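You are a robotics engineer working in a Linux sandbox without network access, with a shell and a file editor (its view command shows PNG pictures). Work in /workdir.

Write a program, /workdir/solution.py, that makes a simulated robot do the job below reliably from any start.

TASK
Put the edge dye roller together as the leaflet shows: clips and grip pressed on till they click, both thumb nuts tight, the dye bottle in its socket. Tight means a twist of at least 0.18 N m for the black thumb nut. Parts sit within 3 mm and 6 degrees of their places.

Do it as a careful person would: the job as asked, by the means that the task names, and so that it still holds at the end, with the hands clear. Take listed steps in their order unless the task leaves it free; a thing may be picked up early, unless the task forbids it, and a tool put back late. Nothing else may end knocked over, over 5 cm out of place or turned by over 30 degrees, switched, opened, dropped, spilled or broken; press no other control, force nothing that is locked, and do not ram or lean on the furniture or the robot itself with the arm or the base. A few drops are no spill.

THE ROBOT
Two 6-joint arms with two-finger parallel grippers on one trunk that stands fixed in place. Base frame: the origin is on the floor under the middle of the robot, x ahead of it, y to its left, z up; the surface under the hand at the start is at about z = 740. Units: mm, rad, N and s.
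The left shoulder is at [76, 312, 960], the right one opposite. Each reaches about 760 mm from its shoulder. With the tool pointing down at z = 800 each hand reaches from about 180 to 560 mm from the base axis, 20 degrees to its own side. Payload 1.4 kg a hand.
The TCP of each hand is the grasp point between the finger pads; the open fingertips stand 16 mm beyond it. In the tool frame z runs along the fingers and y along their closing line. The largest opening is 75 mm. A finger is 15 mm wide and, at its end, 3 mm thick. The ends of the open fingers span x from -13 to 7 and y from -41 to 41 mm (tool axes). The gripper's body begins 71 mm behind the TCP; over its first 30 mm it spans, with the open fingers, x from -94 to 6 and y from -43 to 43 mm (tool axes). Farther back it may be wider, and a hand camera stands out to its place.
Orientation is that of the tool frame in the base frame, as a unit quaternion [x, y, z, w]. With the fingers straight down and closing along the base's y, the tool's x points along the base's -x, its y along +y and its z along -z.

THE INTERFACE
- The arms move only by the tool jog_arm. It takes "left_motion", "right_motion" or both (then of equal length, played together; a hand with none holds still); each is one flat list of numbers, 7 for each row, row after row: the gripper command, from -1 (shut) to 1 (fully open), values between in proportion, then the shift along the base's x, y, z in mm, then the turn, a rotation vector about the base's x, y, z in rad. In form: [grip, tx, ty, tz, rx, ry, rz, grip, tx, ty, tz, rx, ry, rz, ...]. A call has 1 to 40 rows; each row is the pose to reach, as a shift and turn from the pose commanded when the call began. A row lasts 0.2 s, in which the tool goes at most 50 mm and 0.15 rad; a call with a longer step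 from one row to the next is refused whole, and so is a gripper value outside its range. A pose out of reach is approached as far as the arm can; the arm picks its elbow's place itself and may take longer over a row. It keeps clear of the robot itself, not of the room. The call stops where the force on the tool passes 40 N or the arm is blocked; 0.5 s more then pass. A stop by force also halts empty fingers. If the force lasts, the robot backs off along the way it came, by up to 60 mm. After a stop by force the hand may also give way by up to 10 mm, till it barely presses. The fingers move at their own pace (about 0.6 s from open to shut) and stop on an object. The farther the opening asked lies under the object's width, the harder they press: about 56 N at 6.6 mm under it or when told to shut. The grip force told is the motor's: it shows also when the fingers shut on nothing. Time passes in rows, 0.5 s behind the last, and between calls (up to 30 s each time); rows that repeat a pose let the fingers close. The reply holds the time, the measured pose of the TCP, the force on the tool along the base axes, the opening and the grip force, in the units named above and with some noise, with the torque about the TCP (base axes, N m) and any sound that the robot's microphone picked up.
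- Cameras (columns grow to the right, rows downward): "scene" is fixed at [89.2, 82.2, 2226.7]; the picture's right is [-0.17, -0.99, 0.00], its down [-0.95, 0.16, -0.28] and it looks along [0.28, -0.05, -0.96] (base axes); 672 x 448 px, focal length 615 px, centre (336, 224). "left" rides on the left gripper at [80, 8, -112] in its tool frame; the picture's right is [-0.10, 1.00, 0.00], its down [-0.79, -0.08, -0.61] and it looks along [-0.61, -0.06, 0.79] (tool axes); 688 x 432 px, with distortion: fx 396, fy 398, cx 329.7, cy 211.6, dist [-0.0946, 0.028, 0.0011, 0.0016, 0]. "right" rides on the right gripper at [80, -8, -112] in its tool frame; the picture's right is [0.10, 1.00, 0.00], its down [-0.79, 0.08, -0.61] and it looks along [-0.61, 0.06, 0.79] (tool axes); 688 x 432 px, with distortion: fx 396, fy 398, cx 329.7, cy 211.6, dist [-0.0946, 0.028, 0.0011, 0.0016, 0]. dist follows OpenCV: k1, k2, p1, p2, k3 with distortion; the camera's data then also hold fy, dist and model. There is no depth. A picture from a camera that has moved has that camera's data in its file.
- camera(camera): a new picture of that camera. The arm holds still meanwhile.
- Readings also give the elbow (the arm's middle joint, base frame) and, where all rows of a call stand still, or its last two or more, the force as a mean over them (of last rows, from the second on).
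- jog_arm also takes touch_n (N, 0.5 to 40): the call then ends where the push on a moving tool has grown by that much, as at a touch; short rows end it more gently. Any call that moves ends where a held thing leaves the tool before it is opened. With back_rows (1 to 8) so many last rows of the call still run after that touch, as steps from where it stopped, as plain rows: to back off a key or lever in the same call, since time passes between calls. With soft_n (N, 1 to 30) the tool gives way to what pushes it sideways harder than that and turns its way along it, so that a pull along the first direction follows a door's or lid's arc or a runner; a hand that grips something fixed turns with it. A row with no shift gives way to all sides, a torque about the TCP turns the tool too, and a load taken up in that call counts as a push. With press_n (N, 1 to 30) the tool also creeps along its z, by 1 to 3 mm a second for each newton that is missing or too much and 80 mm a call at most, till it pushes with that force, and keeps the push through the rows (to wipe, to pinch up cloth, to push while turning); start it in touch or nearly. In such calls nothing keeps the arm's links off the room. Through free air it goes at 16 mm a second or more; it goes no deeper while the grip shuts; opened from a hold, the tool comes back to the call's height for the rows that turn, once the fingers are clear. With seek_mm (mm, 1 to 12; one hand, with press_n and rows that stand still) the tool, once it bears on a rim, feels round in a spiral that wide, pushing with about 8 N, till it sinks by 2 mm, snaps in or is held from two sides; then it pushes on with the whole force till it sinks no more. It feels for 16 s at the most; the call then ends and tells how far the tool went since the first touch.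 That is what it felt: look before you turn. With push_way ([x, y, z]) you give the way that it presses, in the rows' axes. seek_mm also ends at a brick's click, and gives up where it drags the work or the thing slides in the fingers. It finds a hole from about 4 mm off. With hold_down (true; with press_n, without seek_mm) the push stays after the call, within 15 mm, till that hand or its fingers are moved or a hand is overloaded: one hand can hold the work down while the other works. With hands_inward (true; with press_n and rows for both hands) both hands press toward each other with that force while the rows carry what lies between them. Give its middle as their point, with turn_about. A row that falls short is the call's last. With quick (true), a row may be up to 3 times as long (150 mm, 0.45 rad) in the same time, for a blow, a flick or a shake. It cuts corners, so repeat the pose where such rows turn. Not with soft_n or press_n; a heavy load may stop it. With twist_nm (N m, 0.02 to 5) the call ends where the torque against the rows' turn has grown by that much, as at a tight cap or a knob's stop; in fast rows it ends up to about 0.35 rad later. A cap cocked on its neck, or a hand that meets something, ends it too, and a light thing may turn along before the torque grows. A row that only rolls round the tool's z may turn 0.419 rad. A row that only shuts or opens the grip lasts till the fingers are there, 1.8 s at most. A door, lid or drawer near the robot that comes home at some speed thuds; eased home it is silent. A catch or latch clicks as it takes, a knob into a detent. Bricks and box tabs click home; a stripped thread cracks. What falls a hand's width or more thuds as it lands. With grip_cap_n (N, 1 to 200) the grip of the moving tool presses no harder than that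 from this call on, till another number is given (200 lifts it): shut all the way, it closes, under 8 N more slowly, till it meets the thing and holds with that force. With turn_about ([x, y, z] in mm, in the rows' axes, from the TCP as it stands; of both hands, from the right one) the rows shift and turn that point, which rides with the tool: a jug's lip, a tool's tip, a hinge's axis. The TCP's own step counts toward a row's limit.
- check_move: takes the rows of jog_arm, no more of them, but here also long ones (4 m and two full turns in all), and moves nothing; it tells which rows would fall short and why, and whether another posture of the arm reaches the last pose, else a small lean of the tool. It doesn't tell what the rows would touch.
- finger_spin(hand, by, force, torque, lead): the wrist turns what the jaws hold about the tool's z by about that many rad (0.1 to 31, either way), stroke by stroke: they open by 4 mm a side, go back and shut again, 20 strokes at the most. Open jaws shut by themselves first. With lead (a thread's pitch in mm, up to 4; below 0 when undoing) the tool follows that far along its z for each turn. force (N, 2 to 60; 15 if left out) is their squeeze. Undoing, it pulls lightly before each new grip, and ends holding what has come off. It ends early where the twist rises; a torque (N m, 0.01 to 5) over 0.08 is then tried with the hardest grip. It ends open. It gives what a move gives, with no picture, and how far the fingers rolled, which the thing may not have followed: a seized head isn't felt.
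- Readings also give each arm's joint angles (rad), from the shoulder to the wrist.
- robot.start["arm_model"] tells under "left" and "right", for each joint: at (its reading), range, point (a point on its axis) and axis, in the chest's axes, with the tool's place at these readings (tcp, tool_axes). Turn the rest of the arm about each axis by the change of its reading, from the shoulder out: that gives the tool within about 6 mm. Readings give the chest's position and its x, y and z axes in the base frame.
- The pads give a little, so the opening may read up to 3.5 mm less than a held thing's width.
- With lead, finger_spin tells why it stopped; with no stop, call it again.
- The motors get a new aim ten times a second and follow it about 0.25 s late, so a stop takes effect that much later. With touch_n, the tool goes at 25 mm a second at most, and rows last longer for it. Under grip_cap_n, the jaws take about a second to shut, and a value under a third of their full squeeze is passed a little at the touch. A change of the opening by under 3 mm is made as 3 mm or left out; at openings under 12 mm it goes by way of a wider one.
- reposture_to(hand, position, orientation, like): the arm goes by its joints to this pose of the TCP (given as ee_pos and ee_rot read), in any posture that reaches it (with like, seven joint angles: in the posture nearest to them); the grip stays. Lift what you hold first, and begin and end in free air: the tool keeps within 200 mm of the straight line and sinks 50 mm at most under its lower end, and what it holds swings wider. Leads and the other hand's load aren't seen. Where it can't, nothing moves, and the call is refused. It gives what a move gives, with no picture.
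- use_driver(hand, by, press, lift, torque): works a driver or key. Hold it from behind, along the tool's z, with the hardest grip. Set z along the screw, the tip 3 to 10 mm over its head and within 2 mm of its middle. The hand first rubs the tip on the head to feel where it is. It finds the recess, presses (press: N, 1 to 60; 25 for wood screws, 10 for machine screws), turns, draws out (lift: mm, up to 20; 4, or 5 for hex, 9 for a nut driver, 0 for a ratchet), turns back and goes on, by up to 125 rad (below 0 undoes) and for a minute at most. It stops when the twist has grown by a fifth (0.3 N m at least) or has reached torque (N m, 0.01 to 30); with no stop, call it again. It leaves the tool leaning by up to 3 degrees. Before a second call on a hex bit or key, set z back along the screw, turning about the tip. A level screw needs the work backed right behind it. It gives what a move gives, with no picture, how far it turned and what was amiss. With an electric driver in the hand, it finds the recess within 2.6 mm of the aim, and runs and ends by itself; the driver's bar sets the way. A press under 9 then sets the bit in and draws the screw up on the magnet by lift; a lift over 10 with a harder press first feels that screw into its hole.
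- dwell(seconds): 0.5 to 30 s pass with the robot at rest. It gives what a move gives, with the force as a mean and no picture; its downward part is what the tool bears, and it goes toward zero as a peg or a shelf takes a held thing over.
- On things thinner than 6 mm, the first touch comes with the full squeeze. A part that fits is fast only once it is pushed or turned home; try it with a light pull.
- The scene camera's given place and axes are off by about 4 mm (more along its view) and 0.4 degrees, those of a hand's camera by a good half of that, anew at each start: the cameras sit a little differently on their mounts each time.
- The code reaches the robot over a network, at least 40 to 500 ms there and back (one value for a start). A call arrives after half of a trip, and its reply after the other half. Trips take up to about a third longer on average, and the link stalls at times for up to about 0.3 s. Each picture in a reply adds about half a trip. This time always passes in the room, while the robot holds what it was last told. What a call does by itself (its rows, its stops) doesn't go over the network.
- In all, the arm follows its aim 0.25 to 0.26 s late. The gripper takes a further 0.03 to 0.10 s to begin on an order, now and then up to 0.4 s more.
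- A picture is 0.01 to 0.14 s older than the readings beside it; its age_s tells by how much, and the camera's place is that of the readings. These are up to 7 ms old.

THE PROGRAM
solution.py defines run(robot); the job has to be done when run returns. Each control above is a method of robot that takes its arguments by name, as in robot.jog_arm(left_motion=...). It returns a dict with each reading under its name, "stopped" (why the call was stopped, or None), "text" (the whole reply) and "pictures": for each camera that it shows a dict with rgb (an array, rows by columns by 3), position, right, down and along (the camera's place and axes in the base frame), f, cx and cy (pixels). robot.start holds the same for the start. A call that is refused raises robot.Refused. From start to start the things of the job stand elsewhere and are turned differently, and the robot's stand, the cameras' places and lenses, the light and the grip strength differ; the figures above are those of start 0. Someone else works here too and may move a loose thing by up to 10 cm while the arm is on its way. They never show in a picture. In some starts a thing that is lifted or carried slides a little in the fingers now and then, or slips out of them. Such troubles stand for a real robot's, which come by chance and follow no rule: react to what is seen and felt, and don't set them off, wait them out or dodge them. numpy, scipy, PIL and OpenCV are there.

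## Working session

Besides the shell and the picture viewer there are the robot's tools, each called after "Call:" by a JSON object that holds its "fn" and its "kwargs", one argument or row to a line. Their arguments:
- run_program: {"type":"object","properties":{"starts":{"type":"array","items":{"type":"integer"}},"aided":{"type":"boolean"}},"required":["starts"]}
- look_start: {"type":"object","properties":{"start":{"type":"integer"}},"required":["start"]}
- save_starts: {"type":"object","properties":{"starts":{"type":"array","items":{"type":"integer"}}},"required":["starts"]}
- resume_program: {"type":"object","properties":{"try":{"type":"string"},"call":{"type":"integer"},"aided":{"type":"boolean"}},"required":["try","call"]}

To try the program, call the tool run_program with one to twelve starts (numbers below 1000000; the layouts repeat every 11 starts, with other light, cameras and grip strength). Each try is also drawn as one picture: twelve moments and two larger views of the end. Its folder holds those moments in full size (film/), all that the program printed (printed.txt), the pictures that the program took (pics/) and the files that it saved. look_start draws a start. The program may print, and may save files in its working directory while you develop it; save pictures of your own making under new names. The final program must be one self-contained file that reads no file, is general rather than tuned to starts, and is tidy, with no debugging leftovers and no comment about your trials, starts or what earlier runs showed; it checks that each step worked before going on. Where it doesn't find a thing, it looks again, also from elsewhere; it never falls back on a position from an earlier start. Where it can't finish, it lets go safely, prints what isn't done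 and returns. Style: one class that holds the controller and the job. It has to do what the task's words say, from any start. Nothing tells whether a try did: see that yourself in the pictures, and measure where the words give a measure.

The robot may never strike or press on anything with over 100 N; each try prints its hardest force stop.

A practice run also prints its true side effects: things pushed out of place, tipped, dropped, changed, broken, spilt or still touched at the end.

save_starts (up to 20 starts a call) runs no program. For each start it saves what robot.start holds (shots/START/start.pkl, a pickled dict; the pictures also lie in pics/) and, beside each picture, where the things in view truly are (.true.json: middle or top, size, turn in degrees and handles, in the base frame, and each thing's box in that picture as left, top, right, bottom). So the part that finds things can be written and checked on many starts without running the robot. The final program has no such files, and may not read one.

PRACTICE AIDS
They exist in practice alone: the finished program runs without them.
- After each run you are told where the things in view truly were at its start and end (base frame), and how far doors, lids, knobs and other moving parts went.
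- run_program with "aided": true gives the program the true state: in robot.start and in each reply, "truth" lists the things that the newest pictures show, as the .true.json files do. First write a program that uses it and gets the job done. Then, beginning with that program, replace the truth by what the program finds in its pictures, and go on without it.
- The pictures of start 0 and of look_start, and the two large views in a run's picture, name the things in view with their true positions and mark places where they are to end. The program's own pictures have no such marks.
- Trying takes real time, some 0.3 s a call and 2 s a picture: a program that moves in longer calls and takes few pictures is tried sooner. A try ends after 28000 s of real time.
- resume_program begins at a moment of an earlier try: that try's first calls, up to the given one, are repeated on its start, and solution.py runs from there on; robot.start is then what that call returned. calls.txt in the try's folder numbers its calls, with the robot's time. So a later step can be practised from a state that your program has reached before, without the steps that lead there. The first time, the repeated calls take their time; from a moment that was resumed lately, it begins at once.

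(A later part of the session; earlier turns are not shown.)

```bash
cd /workdir && cat src/d_see.py && sed -n 1,260p src/e_job.py
```

```text
# ---------------------------------------------------------------- finding and measuring shapes

WORK_AREA = np.array([(220.0, -700.0), (800.0, 700.0)])


def on_level(picture, camera, pixels, height):
    rays = sight(picture, camera, pixels)
    return camera[:3, 3] + rays * ((height - camera[2, 3]) / np.minimum(rays[:, 2], -0.02))[:, None]


def white_balance(picture, camera):
    """Gains that give the table top its usual colour."""
    spots = lattice((*WORK_AREA[0], TABLE), (*WORK_AREA[1], TABLE), 8)
    pixels, depth = project(picture, camera, spots)
    u, v = pixels[in_frame(picture, pixels, depth)].astype(int).T
    colours = picture['rgb'][v, u].astype(float)
    low, high = np.percentile(colours.min(axis=1), (72, 92))
    table = colours[(colours.min(axis=1) >= low) & (colours.min(axis=1) <= high)]
    return (TONES['table'] / table.mean(axis=0)).astype(np.float32)


def likeness(colours, tones):
    """How well colours pass for tones in some light, shade or gloss, from 0 to 1."""
    tones = np.asarray(tones, np.float32)
    size = norm(tones, axis=-1)
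    gloss = colours.min(axis=-1) - tones.min(axis=-1) * colours.max(axis=-1) / tones.max(axis=-1)
    colours = colours - np.clip(gloss, 0, 30)[..., None]
    along = (colours * tones).sum(-1) / size
    near = np.clip(along, 0.45 * size, 1.25 * size + 45)
    off = (colours * colours).sum(-1) - 2 * near * along + near * near
    return np.exp(-0.5 * off / (9 + 0.09 * near) ** 2)


def agreement(picture, line, where, strength, moved):
    """How well a picture bears out an outline, in edges and in colour, from 0 to 1."""
    fit = support(where, strength, moved, 1.0)[0]
    known = np.nan_to_num(norm(line.due, axis=1)) > 45
    inner = line.pixels + (moved[:, None] - 2.2) * line.normal
    colours = cv2.remap(picture['levels'], inner[None].astype(np.float32), None, cv2.INTER_LINEAR)[0]
    fit[known] *= 0.3 + 0.7 * likeness(colours[known], line.tones[known])
    weight = np.where(line.rim, 1.0, 0.35)
    return fit @ weight / (weight.sum() + 5)


def align(picture, camera, form, expected, spread, others, rng, seed=None):
    """Lays a shape on its edges, coarse to fine, given its expected pose and that pose's covariance.

    seed: a pose that is about right in the picture. Gives the pose, the information gained and the agreement;
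    None if the shape is out of sight."""
    root = np.linalg.cholesky(spread)
    pose, left_open = expected, spread
    if seed is not None:
        sight_line = carry(seed, form.middle) - camera[:3, 3]
        sideways = np.cross(np.eye(3), unit(sight_line)) @ lever(seed[:3, :3] @ form.middle)[:3]
        pose, left_open = seed, inv(inv(spread) + sideways.T @ sideways / (1 + form.radius / 40) ** 2)
    line = outline(picture, camera, form, pose, others + [(form, pose)])
    if len(line.points) < 12:
        return None
    J = np.c_[line.gain, np.cross(line.points - pose[:3, 3], line.gain)]
    span = np.clip(3 * np.percentile(np.sqrt((J @ left_open * J).sum(1)), 75), 4, 60)
    for _ in range(7):
        scale = min(1.0, 16 / span)
        shown = rescaled(picture, scale) if scale < 1 else picture
        line = outline(shown, camera, form, pose, others + [(form, pose)])
        if len(line.points) < 12:
            return None
        J = np.c_[line.gain, np.cross(line.points - pose[:3, 3], line.gain)]
        where, strength = edge_marks(shown, line, round(span * scale))
        change, information = best_shift(J, where, strength, root, gap(expected, pose), span * scale, rng)
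        pose, moved = nudged(pose, change), J @ change
        if span <= 5 and np.percentile(np.abs(moved), 90) < 1.2:
            break
        span = max(4, span / 3, min(span / 1.5, np.percentile(np.abs(moved), 90) / scale))
    return Record(pose=pose, information=information, agreement=agreement(shown, line, where, strength, moved))


def rescaled(picture, scale):
    levels = cv2.resize(picture['levels'], None, fx=scale, fy=scale,
                        interpolation=cv2.INTER_AREA if scale < 1 else cv2.INTER_CUBIC)
    return dict(picture, rgb=levels, levels=levels, f=picture['f'] * scale, fy=picture.get('fy', picture['f']) * scale,
                cx=(picture['cx'] + 0.5) * scale - 0.5, cy=(picture['cy'] + 0.5) * scale - 0.5)


def covered(picture, camera, items, grow):
    """A mask of the pixels that placed shapes cover."""
    mask = np.zeros(picture['rgb'].shape[:2], np.uint8)
    for form, pose in items:
        for solid in form.solids:
            pixels, depth = project(picture, camera, carry(pose, solid.corners))
            if (depth > 5).sum() >= 3:
                cv2.fillConvexPoly(mask, cv2.convexHull(pixels[depth > 5].round().astype(np.int32)), 1)
    return cv2.dilate(mask, np.ones((2 * grow + 1,) * 2, np.uint8)) > 0


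def edge_responses(picture, hidden, pad):
    """A function that gives, for a direction (0 to 11) and the tone on the inner side, where edges of that sort lie."""
    levels = cv2.GaussianBlur(picture['levels'], (0, 0), 0.7)
    gx, gy = (cv2.Sobel(levels, cv2.CV_32F, *order) / 8 for order in ((1, 0), (0, 1)))
    xx, xy, yy = (gx * gx).sum(2), (gx * gy).sum(2), (gy * gy).sum(2)
    floor = (1.5 + 0.02 * levels.mean(axis=2)) ** 2

    @cache
    def alike(tone):
        return likeness(levels, tone)

    def widened(edge):
        return cv2.GaussianBlur(cv2.dilate(edge, np.ones((3, 3), np.uint8)), (0, 0), 0.8)

    @cache
    def response(direction, tone, stands_out):
        c, s = np.cos(direction * np.pi / 6), np.sin(direction * np.pi / 6)
        edge = (np.float32(c * c - s * s) * (xx - yy) + np.float32(4 * c * s) * xy) / (xx + yy + floor)
        inner, outer = (np.roll(alike(tone), (round(k * s), round(k * c)), (0, 1)) if tone else 1 for k in (2, -2))
        if stands_out:
            edge = widened((0.25 + 0.75 * np.maximum(edge, 0)) * (0.05 + 0.95 * inner) * (1 - 0.85 * outer))
        else:
            edge = widened(np.maximum(edge, 0) * (0.05 + 0.95 * inner)) * (1 - widened(np.maximum(-edge, 0)))
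        return np.pad(np.where(hidden, np.float32(0.12), edge), pad, constant_values=0.12)

    return response


def scan(picture, camera, sort, turns, low, high, floor, hiding):
    """Slides a part's outlines over the stretch of table from low to high; gives (score, pose), best first.

    turns: the orientations to try; floor: the height it would rest on; hiding: placed shapes in front of it."""
    centre = np.r_[(low + high) / 2, floor]
    away = norm(centre - camera[:3, 3])
    scale = float(np.clip((14 + sort.radius / 5) * away / (sort.radius * picture['f']), 0.15, 2.2))
    small, pad = rescaled(picture, scale), 200
    response = edge_responses(small, covered(small, camera, hiding, 2), pad)
    size = np.array(small['rgb'].shape[1::-1])
    tiles = np.ceil((high - low) / (0.3 * away)).astype(int)
    half = np.r_[(high - low) / tiles / 2, 0]
    found = []
    for index in np.ndindex(*tiles):
        place = np.r_[low, floor] + half * (2 * np.r_[index, 0] + 1)
        aloft = place + Z * sort.middle[2]
        window, depth = project(small, camera, aloft + half * [(a, b, 0) for a in SIDES for b in SIDES])
        (u0, v0), (u1, v1) = (np.clip(w, 0, size).astype(int) for w in (window.min(axis=0), window.max(axis=0) + 1))
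        if depth.min() < 60 or u1 - u0 < 3 or v1 - v0 < 3:
            continue
        for R in turns:
            pose = resting(sort, R, place)
            middle = carry(pose, sort.middle)
            line = outline(small, camera, sort.laden, pose, [(sort.laden, pose)], border=-pad)
            offsets = np.clip(np.round(line.pixels - project(small, camera, middle)[0]), -pad, pad).astype(int) + pad
            directions = np.round(np.arctan2(*line.normal.T[::-1]) * 6 / np.pi).astype(int) % 12
            known = np.nan_to_num(norm(line.due, axis=1)) > 45
            total, weights = np.zeros((v1 - v0, u1 - u0), np.float32), 1e-6
            for k in np.linspace(0, len(offsets) - 1, min(len(offsets), 40 + int(sort.radius / 2))).astype(int):
                tone = () if np.isnan(line.tones[k, 0]) else tuple(line.tones[k])
                edges = response(directions[k] % (12 if tone else 6), tone, known[k])
                weight = 1.0 if line.rim[k] else 0.4
                total += np.float32(weight) * edges[v0 + offsets[k, 1]:, u0 + offsets[k, 0]:][:v1 - v0, :u1 - u0]
                weights += weight
            for _ in range(2):
                v, u = np.unravel_index(total.argmax(), total.shape)
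                spot = on_level(small, camera, (u0 + u, v0 + v), middle[2])[0]
                found.append((total[v, u] / weights, shifted(pose, spot - middle)))
                cv2.circle(total, (int(u), int(v)), 10, 0, -1)
    return sorted(found, key=lambda f: -f[0])


def distinct(found, sort, count, apart, turned=np.inf):
    """The first few of scored poses that differ in place, or in the way their axes lie, from those before."""
    kept = []
    for score, pose in found:
        if len(kept) < count and all(
                norm(carry(pose, sort.middle) - carry(other, sort.middle)) > apart
                or norm(rotvec(nearest_spin(sort, pose, other)[:3, :3] @ other[:3, :3].T)) > rad(turned)
                for _, other in kept):
            kept.append((score, pose))
    return kept


def fitted_mount(picture, mount, opening, rng):
    """A hand camera's true pose on its tool, from where the open fingers show."""
    items = [(FINGERS[side], frame((0, side * opening / 2, 0))) for side in SIDES]
    fitted = mount
    for span in (24, 8, 5):
        lines = [outline(picture, fitted, *item, items) for item in items]
        J = np.concatenate([-np.c_[e.gain, np.cross(e.points - fitted[:3, 3], e.gain)][e.rim] for e in lines])
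        where, strength = (np.concatenate([marks[e.rim] for marks, e in zip(both, lines)])
                           for both in zip(*[edge_marks(picture, e, span) for e in lines]))
        root = np.sqrt(doubt(3, 3, 0.3, 0.3))
        fitted = nudged(fitted, best_shift(J, where, strength, root, gap(mount, fitted), span, rng)[0])
    return fitted


# ---------------------------------------------------------------- the job

CRUISE = TABLE + 125
SEEN, SURE = 0.4, 0.52
PICK_GAP, RELEASE_GAP = 6.0, 4.0


class Job:
    """Keeps an estimate of the arms and of everything on the table, and puts the roller together."""

    def __init__(self, robot):
        self.robot = robot
        self.rng = np.random.default_rng(0)
        self.things = []
        self.spread = np.diag(np.r_[FLAW_DOUBT, FLAW_DOUBT, np.zeros(6 * 20)])
        self.arms = [self.new_arm('left', 1, slice(0, FLAWS)), self.new_arm('right', -1, slice(FLAWS, 2 * FLAWS))]
        self.overview = None
        self.hints = {}

    def new_arm(self, name, side, slot):
        start = self.robot.start
        read = frame(start[name + '_ee_pos'], Rotation.from_quat(start[name + '_ee_rot']).as_matrix())
        picture = start['pictures'][name]
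        given = inv(read) @ given_camera(picture)
        gains = white_balance(picture, given_camera(picture))
        opening = start[name + '_gripper_width']
        return Record(name=name, side=side, slot=slot, shoulder=np.add(start['chest position'], (60, 300 * side, 0)),
                      read=read, aim=read, opening=opening, asked=WIDEST, force=ORIGIN, torque=ORIGIN,
                      flaws=np.zeros(FLAWS), given=given, gains=[gains], load=None, pinch=None, parked=False,
                      mount=fitted_mount(dict(picture, levels=picture['rgb'] * gains), given, opening, self.rng))

    # ------------------------------------------------------------ what is where
    # One Kalman filter holds the errors of both arms' readings and of every thing's pose.
    # The pose of a held thing is kept in the tool frame.

    def tool(self, arm):
        """Where the hand truly is."""
        return nudged(arm.read, flaw_basis(arm.shoulder, arm.read) @ arm.flaws)

    def pose_of(self, thing):
        return thing.pose if thing.arm is None else self.tool(thing.arm) @ thing.pose

    def known(self, sort):
        return [thing for thing in self.things if thing.sort is sort]

    def standing(self, *but):
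        """The things that no hand holds, as placed shapes."""
        return [(t.sort.form, t.pose) for t in self.things if t.arm is None and not any(t is b for b in but)]

    def add(self, sort, pose, own_doubt, on=None):
        first = min(set(range(2 * FLAWS, len(self.spread), 6)) - {t.slot.start for t in self.things})
        thing = Record(sort=sort, pose=pose, slot=slice(first, first + 6), arm=None, seat=None, agreement=0.0)
        self.things.append(thing)
        self.tie(thing, self.riding(pose, on), own_doubt)
        return thing

    def forget(self, thing):
        self.things = [t for t in self.things if t is not thing]
        self.tie(thing, self.riding(thing.pose, None), 0)

    def riding(self, pose, on):
        """How the error of a pose follows from the state, where it rides on a thing or an arm."""
        rows = np.zeros((6, len(self.spread)))
        if any(on is arm for arm in self.arms):
            rows[:, on.slot] = lever(pose[:3, 3] - self.tool(on)[:3, 3]) @ flaw_basis(on.shoulder, on.read)
        elif on is not None:
            rows[:, on.slot] = lever(pose[:3, 3] - on.pose[:3, 3])
        return rows

    def tie(self, thing, rows, own_doubt):
        shared = rows @ self.spread
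        self.spread[thing.slot], self.spread[:, thing.slot] = shared, shared.T
        self.spread[thing.slot, thing.slot] = shared @ rows.T + own_doubt

    def loosen(self, thing, more_doubt):
        self.spread[thing.slot, thing.slot] += more_doubt

    def relative(self, arm, thing):
        """How the error of a thing's pose, as the arm's camera would see it, follows from the state."""
        if thing.arm is arm:
            rows = self.riding(None, None)
            rows[:, thing.slot] = in_axes(self.tool(arm))
            return rows
        return self.riding(thing.pose, thing) - self.riding(thing.pose, arm)

    def fuse(self, view, thing, fit):
        rows = self.relative(view.arm, thing)
        prior = rows @ self.spread @ rows.T
        ray = unit(fit.pose[:3, 3] - self.camera_of(view.arm)[:3, 3])
        floor = doubt(0.15, 0.15, 12 / thing.sort.radius + 0.05, 12 / thing.sort.radius + 0.05)
        floor[:3, :3] += 0.5 ** 2 * np.outer(ray, ray)
        soften = inv(np.eye(6) + fit.information @ floor)
        pull = soften @ (inv(prior) + fit.information) @ gap(fit.pose, self.pose_of(thing))
        gain = self.spread @ rows.T @ inv(np.eye(6) + soften @ fit.information @ prior)
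        change = gain @ pull
        self.spread -= gain @ soften @ fit.information @ rows @ self.spread
        self.spread = (self.spread + self.spread.T) / 2
        for arm in self.arms:
            arm.flaws = arm.flaws + change[arm.slot]
        for each in self.things:
            twist, axis = change[each.slot], each.pose[:3, :3] @ each.sort.axis * each.sort.round
            each.pose = nudged(each.pose, np.r_[twist[:3], twist[3:] - axis * (axis @ twist[3:])])

    def absorb(self, reply):
        for arm in self.arms:
            read = frame(reply[arm.name + '_ee_pos'], Rotation.from_quat(reply[arm.name + '_ee_rot']).as_matrix())
            moved = distance(read, arm.read)
            keep = np.r_[np.ones(FLAWS - 6), [np.exp(-moved / 150 - min(moved / 15, 0.15))] * 6]
            arm.flaws = arm.flaws * keep
            self.spread[arm.slot] *= keep[:, None]
            self.spread[:, arm.slot] *= keep
            self.spread[arm.slot, arm.slot] += np.diag(FLAW_DOUBT * (1 - keep ** 2))
            arm.read, arm.opening = read, reply[arm.name + '_gripper_width']
            arm.force, arm.torque = (np.array(reply[arm.name + key]) for key in ('_wrist_force', '_ft_torque'))

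    # ------------------------------------------------------------ moving
    # Goals are true poses; arm.aim is the read pose at which the present command would leave an unloaded arm.

    def command_for(self, arm, goal, push=ORIGIN, sway=0.0):
        """The command that brings the hand to a true pose and makes it push there.

        sway: how far to lean on each joint besides, as a multiple of what its friction takes up."""
        read = nudged(goal, -flaw_basis(arm.shoulder, goal) @ arm.flaws)
        wrench = np.r_[push, ORIGIN]
        if arm.load:
            weight = Z * arm.load.sort.weight
            wrench += np.r_[weight, np.cross(goal[:3, :3] @ carry(arm.load.pose, arm.load.sort.middle), weight)]
        q = inverse(arm.shoulder, read)[0]
        give = jacobian(arm.shoulder, q).T @ wrench / 1000 / STIFFNESS + DRAG * sway
        return nudged(read, gap(forward(arm.shoulder, q + give), forward(arm.shoulder, q)))

    def send(self, arm, commands, **options):
        """Plays commands, one a row; tells whether the arm went all the way."""
        rows = []
        for command in commands:
            before = rows[-1] if rows else arm.aim
            count = int(distance(command, before) / 44) + 1
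            rows += [nudged(before, gap(command, before) * (k + 1) / count) for k in range(count)]
        arm.parked = False
        for first in range(0, len(rows), 40):
            motion = [float(v) for row in rows[first:first + 40]
                      for v in (2 * arm.asked / WIDEST - 1, *gap(row, arm.aim))]
            self.reply = self.robot.jog_arm(**{arm.name + '_motion': motion}, **options)
            self.absorb(self.reply)
            if self.reply['stopped'] or 'out of reach' in self.reply['text']:
                arm.aim = arm.read
                return False
            arm.aim = rows[:first + 40][-1]
        return True

    def planned(self, arm):
        """The true pose that the present command aims for."""
        here = self.tool(arm)
        return nudged(here, gap(arm.aim, self.command_for(arm, here)))

    def shaken(self, arm, goal, push=ORIGIN):
        """Commands that rock each joint through its friction, so that it stops near the goal."""
        return [self.command_for(arm, goal, push, sway) for sway in (1.8, -1.5, 1.2, -0.9, 0.6, 0)]

    def glide(self, arm, goal, pace=12):
        return self.send(arm, line_to(arm.aim, self.command_for(arm, goal), pace))

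    def creep(self, arm, goal, pace=2.0, sway=1.3, push=ORIGIN, **options):
        """Goes slowly and straight to a pose, rocking the joints so that their friction doesn't bend the way."""
        start, end = arm.aim, self.command_for(arm, goal, push)
        rock = gap(self.command_for(arm, goal, push, sway), end)
        count = min(max(2, int(distance(start, end) / pace) + 1), 36)
        return self.send(arm, [nudged(nudged(start, gap(end, start) * min(1, (k + 1) / count)),
                                      rock * (-1) ** k * min(1, (count + 2 - k) / 3)) for k in range(count + 3)],
                         **options)

    def settle(self, arm, goal, within=1.0, tries=4, pace=12):
        """Goes straight to a pose in free air, and corrects till it is there."""
        for attempt in range(tries):
            command = self.command_for(arm, goal)
            lead = line_to(arm.aim, command, pace) if distance(arm.aim, command) > 6 else []
            if not self.send(arm, lead + self.shaken(arm, goal)):
                return False
            off = gap(self.tool(arm), goal)
            arm.aim = nudged(arm.aim, off * (0.7 if norm(off[:3]) > 2.5 else 0.45))
            if norm(off * (1, 1, 0.5, 50, 50, 50)) < within:
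                break
        return True

    def bulk(self, arm):
        """Points on the hand and what it holds, in the tool frame."""
        if arm.load:
            return np.r_[skin(arm.opening), carry(arm.load.pose, arm.load.sort.form.rows[::3, 0])]
        return np.r_[skin(arm.opening), skin(arm.asked)]

    def raised(self, arm, pose):
        """The pose, lifted clear of what stands below it and brought within reach."""
        points = carry(pose, self.bulk(arm))
        lack = (height_at(self.maps()[-1], points) - points[:, 2]).max()
        return within_reach(arm.shoulder, shifted(pose, Z * max(lack, 0)))

    def travel(self, arm, goal):
        """Goes up as far as needed, across and down to a pose, with the other arm out of the way."""
        for other in self.arms:
            if other is not arm and not other.parked and not self.is_home(arm, goal):
                self.park(other)
        for _ in range(3):
            start = self.planned(arm)
            q0, q1 = inverse(arm.shoulder, np.array([start, goal]))[0]
            ends = [forward(arm.shoulder, q0 + (q1 - q0) * s) for s in np.linspace(0, 1, 9)]
            length = sum(map(distance, ends, ends[1:]))
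            across = np.array([forward(arm.shoulder, q0 + (q1 - q0) * s) for s in np.r_[0, eased(length, 38)]])
            points = self.bulk(arm) @ across[:, :3, :3].transpose(0, 2, 1) + across[:, None, :3, 3]
            ground = height_at(self.maps()[-1], points) + (14 if length > 60 else 0)
            if norm((goal - start)[:2, 3]) > 130:
                ground = np.maximum(ground, CRUISE)
            lack = (ground - points[..., 2]).max(axis=1)
            level = (across[:, 2, 3] + lack)[lack > 0].max(initial=0)
            across[:, 2, 3] = np.maximum(across[:, 2, 3], level)
            path = list(across[1:])
            if level > start[2, 3] + 1:
                path = line_to(start, across[0], 30) + path
            if level > goal[2, 3] + 1:
                path += line_to(across[-1], goal, 24)
            if self.send(arm, [self.command_for(arm, within_reach(arm.shoulder, pose)) for pose in path]):
                return
            self.glide(arm, within_reach(arm.shoulder, shifted(self.tool(arm), 40 * Z)))
        raise RuntimeError(f'the {arm.name} arm is blocked')

    def home(self, arm):
        return frame(arm.shoulder + (120, 330 * arm.side, 70), aimed(70 * arm.side, 15, 0))

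    def is_home(self, arm, pose):
        return distance(pose, self.home(arm)) < 1

    def park(self, arm):
        if not arm.parked:
            self.travel(arm, self.home(arm))
            arm.parked = True

    def maps(self, *but):
        return height_maps(self.standing(*but))

    def open_to(self, arm, opening, **options):
        arm.asked = float(np.clip(opening, 0, WIDEST))
        self.send(arm, [arm.aim], **options)

    # ------------------------------------------------------------ seeing

    def camera_of(self, arm):
        return self.tool(arm) @ arm.mount

    def snap(self, arm):
        picture = self.robot.camera(camera=arm.name)['pictures'][arm.name]
        arm.read = given_camera(picture) @ inv(arm.given)
        if len(arm.gains) < 7 and picture['along'][2] < -0.6:
            arm.gains.append(white_balance(picture, self.camera_of(arm)))
        return Record(arm=arm, picture=dict(picture, levels=picture['rgb'] * np.median(arm.gains, axis=0).astype('f')))

    def around(self, arm, but=None):
        """Everything but one thing that can show in the arm's camera, as placed shapes."""
        return hand_items(self.tool(arm), arm.opening) + [
            (t.sort.form, self.pose_of(t)) for t in self.things if t is not but]
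```

```bash
cd /workdir && sed -n 260,560p src/e_job.py
```

```text
            (t.sort.form, self.pose_of(t)) for t in self.things if t is not but]

    def measure(self, view, thing, seed=None, form=None):
        """Corrects the estimate by a thing's edges; gives how well they agree, or None if it is out of sight."""
        rows = self.relative(view.arm, thing)
        fit = align(view.picture, self.camera_of(view.arm), form or thing.sort.form, self.pose_of(thing),
                    rows @ self.spread @ rows.T, self.around(view.arm, thing), self.rng, seed)
        thing.agreement = fit and fit.agreement
        if fit and fit.agreement > SEEN:
            self.fuse(view, thing, fit)
        return thing.agreement

    def look(self, arm, *wanted, but=None):
        """Takes a picture, and measures the wanted things after the largest others in it."""
        view = self.snap(arm)
        camera, marks = self.camera_of(arm), []
        for thing in self.things:
            if thing.arm is None and not any(thing is w for w in (but, *wanted)):
                pixels, depth = project(view.picture, camera, carry(thing.pose, thing.sort.form.corners))
                size = in_frame(view.picture, pixels, depth).mean() * thing.sort.radius / max(depth.mean(), 100)
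                if size > 0.08 and depth.mean() < 420:
                    marks.append((size, thing))
        for thing in [t for _, t in sorted(marks, key=lambda m: -m[0])[:3]] + list(wanted):
            self.measure(view, thing)
        return view

    def go_and_look(self, spot, *wanted, away=230, side=None):
        """Looks at a spot from a free place, in a new direction each time that side is another number."""
        best = []
        heights = self.maps()[-1]
        for arm in (arm for arm in self.arms if arm.load is None):
            azimuth, points = heading(spot - arm.shoulder), skin(WIDEST)
            for pitch in (-15, 0, 12, 24, 36):
                for roll in (-70, -35, 0, 35, 70):
                    R = aimed(azimuth, pitch, roll)
                    ray = R @ unit((-0.5, 0, 0.86))
                    for back in range(away, away + 160, 15):
                        pose = frame(spot - ray * back - R @ arm.mount[:3, 3], R)
                        placed = carry(pose, points)
                        if (placed[:, 2] > np.maximum(height_at(heights, placed) + 12, self.lowest_safe())).all():
                            room = inverse(arm.shoulder, pose)[1]
                            cost = (back / 60 + abs(ray[2] + 0.8) * 12 + abs(roll - 45 * (side or 0)) / 25
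                                    + 1.5 * arm.parked + norm(spot - arm.shoulder) / 100)
                            if room > 0.06:
                                best.append((cost, arm, pose))
                            break
        if not best:
            return None
        _, arm, pose = min(best, key=lambda b: b[0])
        arm.asked = WIDEST
        self.travel(arm, pose)
        return self.look(arm, *wanted)

    def lowest_safe(self):
        """How low a hand may go over ground that has not been looked at."""
        return TABLE + 55 if self.known(BOTTLE) and all(map(self.known, FIXTURES)) else CRUISE

    def floor_at(self, point):
        for thing in self.things:
            if thing.sort in FIXTURES:
                slab = thing.sort.form.solids[0].corners.max(axis=0)
                if (np.abs(carry(inv(thing.pose), point)[:2]) < slab[:2]).all():
                    return TABLE + slab[2]
        return TABLE

    def recognise(self, view, sort, spot, reach, hints=()):
        """The best fit of a part that is not known yet within reach of a spot, lying flat or else askew."""
        arm, fixture = view.arm, sort in FIXTURES
        camera, others = self.camera_of(arm), self.around(arm)
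        hiding = hand_items(self.tool(arm), arm.opening) + self.standing(*[t for t in self.things if t.sort in FIXTURES])
        found = scan(view.picture, camera, sort, stances(sort, 6 if fixture else 15), spot[:2] - reach,
                     spot[:2] + reach, TABLE, hiding)

        def tried(pose, own_doubt):
            rows = self.riding(pose, arm)
            fit = align(view.picture, camera, sort.laden, pose, own_doubt + rows @ self.spread @ rows.T, others,
                        self.rng, pose)
            return [Record(fit=fit, guess=pose, own_doubt=own_doubt, score=fit.agreement)] if fit else []

        flat = []
        for _, pose in distinct(found, sort, 3 if fixture else 7, sort.radius / 2, 25):
            ray = carry(pose, sort.middle) - camera[:3, 3]
            floor = self.floor_at(carry(pose, sort.middle) + ray * 9 / ray[2])
            flat += tried(shifted(pose, ray * (floor - TABLE) / ray[2]), doubt(6, 0.4, 0.3, 7))
        flat.sort(key=lambda f: -f.score)
        heights = self.maps()[-1]
        askew = [f for each in flat[:0 if fixture else 3]
                 if height_at(heights, carry(each.fit.pose, sort.form.corners)).max() > TABLE + MARGINS[-1] + 2
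                 for f in tried(each.fit.pose, doubt(5, 5, 9, 5)) if lowest(sort.form, f.fit.pose) > TABLE - 6]
        hinted = [f for pose in hints for f in tried(pose, doubt(3, 0.9, 1.5, 3))]
        return max(hinted + flat + askew, key=lambda f: f.score - 0.06 * (f.own_doubt[2, 2] > 1), default=None)

    def adopt(self, view, sort, found):
        thing = self.add(sort, found.guess, found.own_doubt + doubt(30, 0, 0, 10))
        self.measure(view, thing, found.fit.pose, sort.laden)
        thing.agreement = None
        return thing

    def leads(self, sort):
        """Places where the scene camera shows something like that part, which no known thing accounts for."""
        if self.overview is None:
            for arm in self.arms:
                self.park(arm)
            picture = self.robot.camera(camera='scene')['pictures']['scene']
            self.overview = dict(picture, levels=picture['rgb'] * white_balance(picture, given_camera(picture)))
        hiding = self.standing(*[t for t in self.things if t.sort in FIXTURES and sort not in FIXTURES])
        turns = stances(sort, 6 if sort in FIXTURES else 15 if sort.radius > 30 else 45)
        found = scan(self.overview, given_camera(self.overview), sort, turns, *WORK_AREA, TABLE, hiding)
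        spots = [carry(pose, sort.middle) for _, pose in distinct(found, sort, 12, max(30, sort.radius * 0.7))]
        return [s for s in spots if s[0] > WORK_AREA[0, 0] and min(norm(s - a.shoulder) for a in self.arms) < 745][:6]

    def places_to_look(self, sort, hints):
        for pose in hints:
            yield carry(pose, sort.middle), 50, 0
        for pose in hints[-1:]:
            yield carry(pose, sort.middle), 130, 1
            self.overview = None
        for spot in self.leads(sort):
            yield spot, 45, 0
        for spot in lattice((310, -600, TABLE), (710, 600, TABLE), 200):
            yield spot, 130, -1

    def find(self, sort, hints=()):
        """Looks for one more thing of a sort: at hinted poses, where the scene camera shows its like, everywhere."""
        for spot, reach, side in self.places_to_look(sort, hints):
            view = self.go_and_look(spot, away=int(200 + sort.radius / 2 + reach / 2), side=side)
            found = view and self.recognise(view, sort, spot, reach, hints)
            if not found or found.score < SEEN:
                continue
            thing = self.adopt(view, sort, found)
            for rider, place in sort.riders:
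                self.add(rider, thing.pose @ frame(place), doubt(1.0, 0.4, 0.6, 0.8), thing)
            if sort in FIXTURES and found.score > SURE:
                return thing
            spot = carry(thing.pose, sort.middle)
            view = self.go_and_look(spot, thing, away=int(190 + sort.radius / 2), side=side - 1 if side > -1 else 1)
            if sort in FIXTURES or (thing.agreement or 0) > max(SEEN + 0.03, found.score - 0.15, 0.95 - found.score):
                return thing
            self.forget(thing)
            found = view and self.recognise(view, sort, spot, 35)
            if found and found.score > SURE:
                return self.adopt(view, sort, found)
        raise RuntimeError(f'no {sort.name} can be found')

    def survey(self):
        for sort in FIXTURES + LOOSE:
            while len(self.known(sort)) < max(1, len(sort.seats)):
                self.find(sort)

    # ------------------------------------------------------------ planning

    def grasp_costs(self, sort, grasps, poses, maps, finger_gap, steepest, run_up=ORIGIN):
        """What it costs to hold a part, by pose, arm, grasp and spin of the part."""
        turned = np.array(poses)[:, None] @ sort.spins
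        local = np.array([g.pose for g in grasps])
        own, widths, spots = (np.array(v) for v in zip(*[(g.cost, g.pinch.width, g.spot) for g in grasps]))
        up = turned[..., 2, :3]
        n, s, g = np.nonzero((np.abs(up @ local[:, :3, 1].T) < np.sin(rad(steepest)))
                             & (up @ local[:, :3, 2].T < -0.2) & np.isfinite(own))
        tools = turned[n, s] @ local[g]
        before = tools.copy()
        before[:, :3, 3] += run_up
        above = before.copy()
        above[:, 2, 3] += 25
        room = np.array([np.min([inverse(arm.shoulder, p)[1] for p in (tools, before, above)], axis=0)
                         for arm in self.arms])
        free = np.zeros(len(tools))
        for width in set(widths):
            k = np.flatnonzero((widths[g] == width) & (room.max(axis=0) > 0.03))
            points = np.r_[skin(min(width + 2 * finger_gap, WIDEST)), skin(width)[:2 * len(FINGER_SKIN):2]]
            free[k] = clearance(maps, tools[k], points)
            if abs(run_up[1]) > 1:
                free[k] = np.minimum(free[k], clearance(maps, before[k], points))
        overhang = np.einsum('kij,kj->ki', turned[n, s, :3, :3], sort.middle - spots[g])
        twist = sort.weight * (np.cross(overhang, Z) * tools[:, :3, 1]).sum(axis=1)
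        cost = (own[g] + np.interp(free, (0, *MARGINS), (np.inf, 5, 1.6, 0.4, 0)) + (twist / 25) ** 2
                + 2 * (1 + tools[:, 2, 2]) + 4 * tools[:, 2, 1] ** 2
                + np.where(room > 0.03, 40 * np.maximum(0.25 - room, 0) ** 2 + 0.03 / np.maximum(room, 0.03), np.inf))
        table = np.full((len(turned), 2, len(grasps), len(sort.spins)), np.inf, np.float32)
        table[n, :, g, s] = np.nan_to_num(cost.T, nan=np.inf, posinf=np.inf)
        return table

    def best_spins(self, *how):
        table = self.grasp_costs(*how)
        return table.min(axis=3), table.argmin(axis=3)

    def free_spots(self, thing, maps):
        """A few places on the bare table, with room around them, to set a part down."""
        room = cv2.distanceTransform((maps[0] < TABLE + 2).astype(np.uint8), cv2.DIST_L2, 3)
        spots = lattice((290, -520, TABLE), (560, 520, TABLE), 15)
        wide = height_at(room, spots) - thing.sort.radius
        base = self.known(BASE)[0].pose[:3, 3]
        in_the_way = np.exp(-((spots[:, 1] - base[1]) / 130) ** 2) * (thing.sort is BOTTLE)
        worth = np.minimum(wide, 65) - np.abs(spots[:, 1]) / 25 - np.abs(spots[:, 0] - 380) / 8 - 40 * in_the_way
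        chosen = []
        for k in np.argsort(-worth):
            if wide[k] > 25 and len(chosen) < 4 and all(norm(spots[k] - other) > 130 for other in chosen):
                chosen.append(spots[k])
        return chosen

    def plan(self, thing, seat, held=None, aside=False):
        """The first move on the cheapest way of a part to its seat, by way of the table where it must be.

        held: the arm and grasp that already hold it; aside: the first move has to end on the table."""
        sort, maps = thing.sort, self.maps(thing)
        grasps = grasps_of(sort)
        if held:
            grasps = grasps + [held.grasp]
            start = np.full((2, len(grasps)), np.inf)
            start[int(held.arm is self.arms[1]), -1] = 0
        else:
            (start,), (spin,) = self.best_spins(sort, grasps, [thing.pose], maps, PICK_GAP, 22)
        goals = [self.seat_pose(sort, seat)]
        (fit,), (end_spin,) = self.best_spins(sort, grasps, goals, maps, RELEASE_GAP, 46, -sort.way * (sort.entry + 6))
        total = start + fit + (np.inf if aside else 0)
        a, g = np.unravel_index(total.argmin(), total.shape)
        goal, cost = goals[0] @ sort.spins[end_spin[a, g]], total[a, g]
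        if cost > 14:
            goals = [resting(sort, R, spot) for spot in self.free_spots(thing, maps)
                     for R in stances(sort, 30, fallen=False)]
            take, spins = self.best_spins(sort, grasps, goals, maps, PICK_GAP, 8)
            leans = round(360 / LEAN_STEP)
            tips = (0, -1, 1, -2, 2) if sort in LOOSE or sort is GRIP else (0,)
            index = np.arange(len(grasps))
            like = np.array([np.where(index < len(sort.grasps), index // leans * leans + (index + k) % leans, index)
                             for k in tips])
            put = take[:, :, like] + 0.7 * np.square(tips)[:, None]
            to_go = fit
            for _ in range(3):
                onward = put.min(axis=2) + 10 + np.minimum((take + to_go).min(axis=(1, 2)), 1000)[:, None, None]
                to_go = np.minimum(fit, onward.min(axis=0))
            if (start + onward).min() < min(cost, np.inf if aside else 1000):
                n, a, g = np.unravel_index((start + onward).argmin(), onward.shape)
                other = like[put[n, a, :, g].argmin(), g]
                goal = goals[n] @ sort.spins[spins[n, a, other]] @ grasps[other].pose @ inv(grasps[g].pose)
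                goal, cost, seat = shifted(goal, Z * (TABLE - lowest(sort.form, goal))), (start + onward).min(), None
        if not np.isfinite(cost):
            return None
        return Record(arm=self.arms[a], grasp=grasps[g], spin=None if held else sort.spins[spin[a, g]], goal=goal,
                      end_spin=sort.spins[end_spin[a, g]], seat=seat, cost=cost)

    def seat_pose(self, sort, seat):
        """Where a part is to go, given how the parts that take it have come to sit."""
        base = self.known(BASE)[0].pose
        pose = base @ sort.seats[seat]
        hosts = [t for t in self.things if t.sort.name == sort.host and t.seat is not None
                 and (len(sort.seats) == 1 or t.seat == seat)]
        moves = []
        for host in hosts:
            due = base @ host.sort.seats[host.seat]
            moves.append((lever(pose[:3, 3] - due[:3, 3] if len(hosts) == 1 else (pose - due)[2, 3] * Z)
                          @ misplacement(host.sort, host.pose, due))[:3])
        return shifted(pose, np.mean(moves, axis=0)) if hosts else pose

    # ------------------------------------------------------------ taking and letting go

    def stand_off(self, arm, pose, back=45):
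        """Goes to where the camera overlooks what a hand at that pose would reach."""
        self.travel(arm, self.raised(arm, shifted(pose, 10 * Z - back * pose[:3, 2])))

    def over(self, thing, tool):
        """The tool pose, moved up along its pads till the fingertips clear a part."""
        top = carry(thing.pose, thing.sort.form.corners)[:, 2].max()
        height = np.clip(top - carry(tool, FINGER_SKIN)[:, 2].min() + 5, 8, 45)
        return shifted(tool, height * unit(Z - tool[2, 1] * tool[:3, 1]))

    def lose(self, thing, why):
        """Gives a part up as missing, and keeps the poses where it most likely is."""
        hints = [self.pose_of(thing)]
        if thing.arm:
            thing.arm.load = None
            near = [pose for pose in [thing.origin] + [self.seat_pose(thing.sort, k) for k in range(len(thing.sort.seats))]
                    if norm((pose - hints[0])[:2, 3]) < 30]
            hints = near + [resting(thing.sort, hints[0][:3, :3], np.r_[hints[0][:2, 3], TABLE])]
        self.hints[thing.sort.name] = hints
        self.forget(thing)
        raise LookupError(f'the {thing.sort.name} {why}')

    def close_in(self, arm, thing, grasp):
        """Brings the open fingers round a standing part."""
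        arm.asked = WIDEST
        self.stand_off(arm, self.over(thing, thing.pose @ grasp.pose))
        self.loosen(thing, doubt(1.5, 0.3, 0.5, 1.5))
        self.look(arm, thing)
        if (thing.agreement or 0) < SEEN:
            self.lose(thing, 'is not where it was')
        arm.asked = min(grasp.pinch.width + 2 * PICK_GAP, WIDEST)
        self.travel(arm, self.over(thing, thing.pose @ grasp.pose))
        self.settle(arm, self.over(thing, thing.pose @ grasp.pose), within=1.5, tries=2)
        self.look(arm, thing)
        self.creep(arm, thing.pose @ grasp.pose, pace=3)
        for _ in range(3):
            self.look(arm, thing)
            off = gap(self.tool(arm), thing.pose @ grasp.pose)
            if norm(off * (1, 1, 1, 40, 40, 40)) < 1.7:
                break
            self.settle(arm, thing.pose @ grasp.pose, tries=2)

    def slide_doubt(self, thing, slide, twist):
        """The covariance of a held part's pose after it may have slid between the pads."""
        carried = lever(thing.pose[:3, 3] - (0, 0, 9))
```

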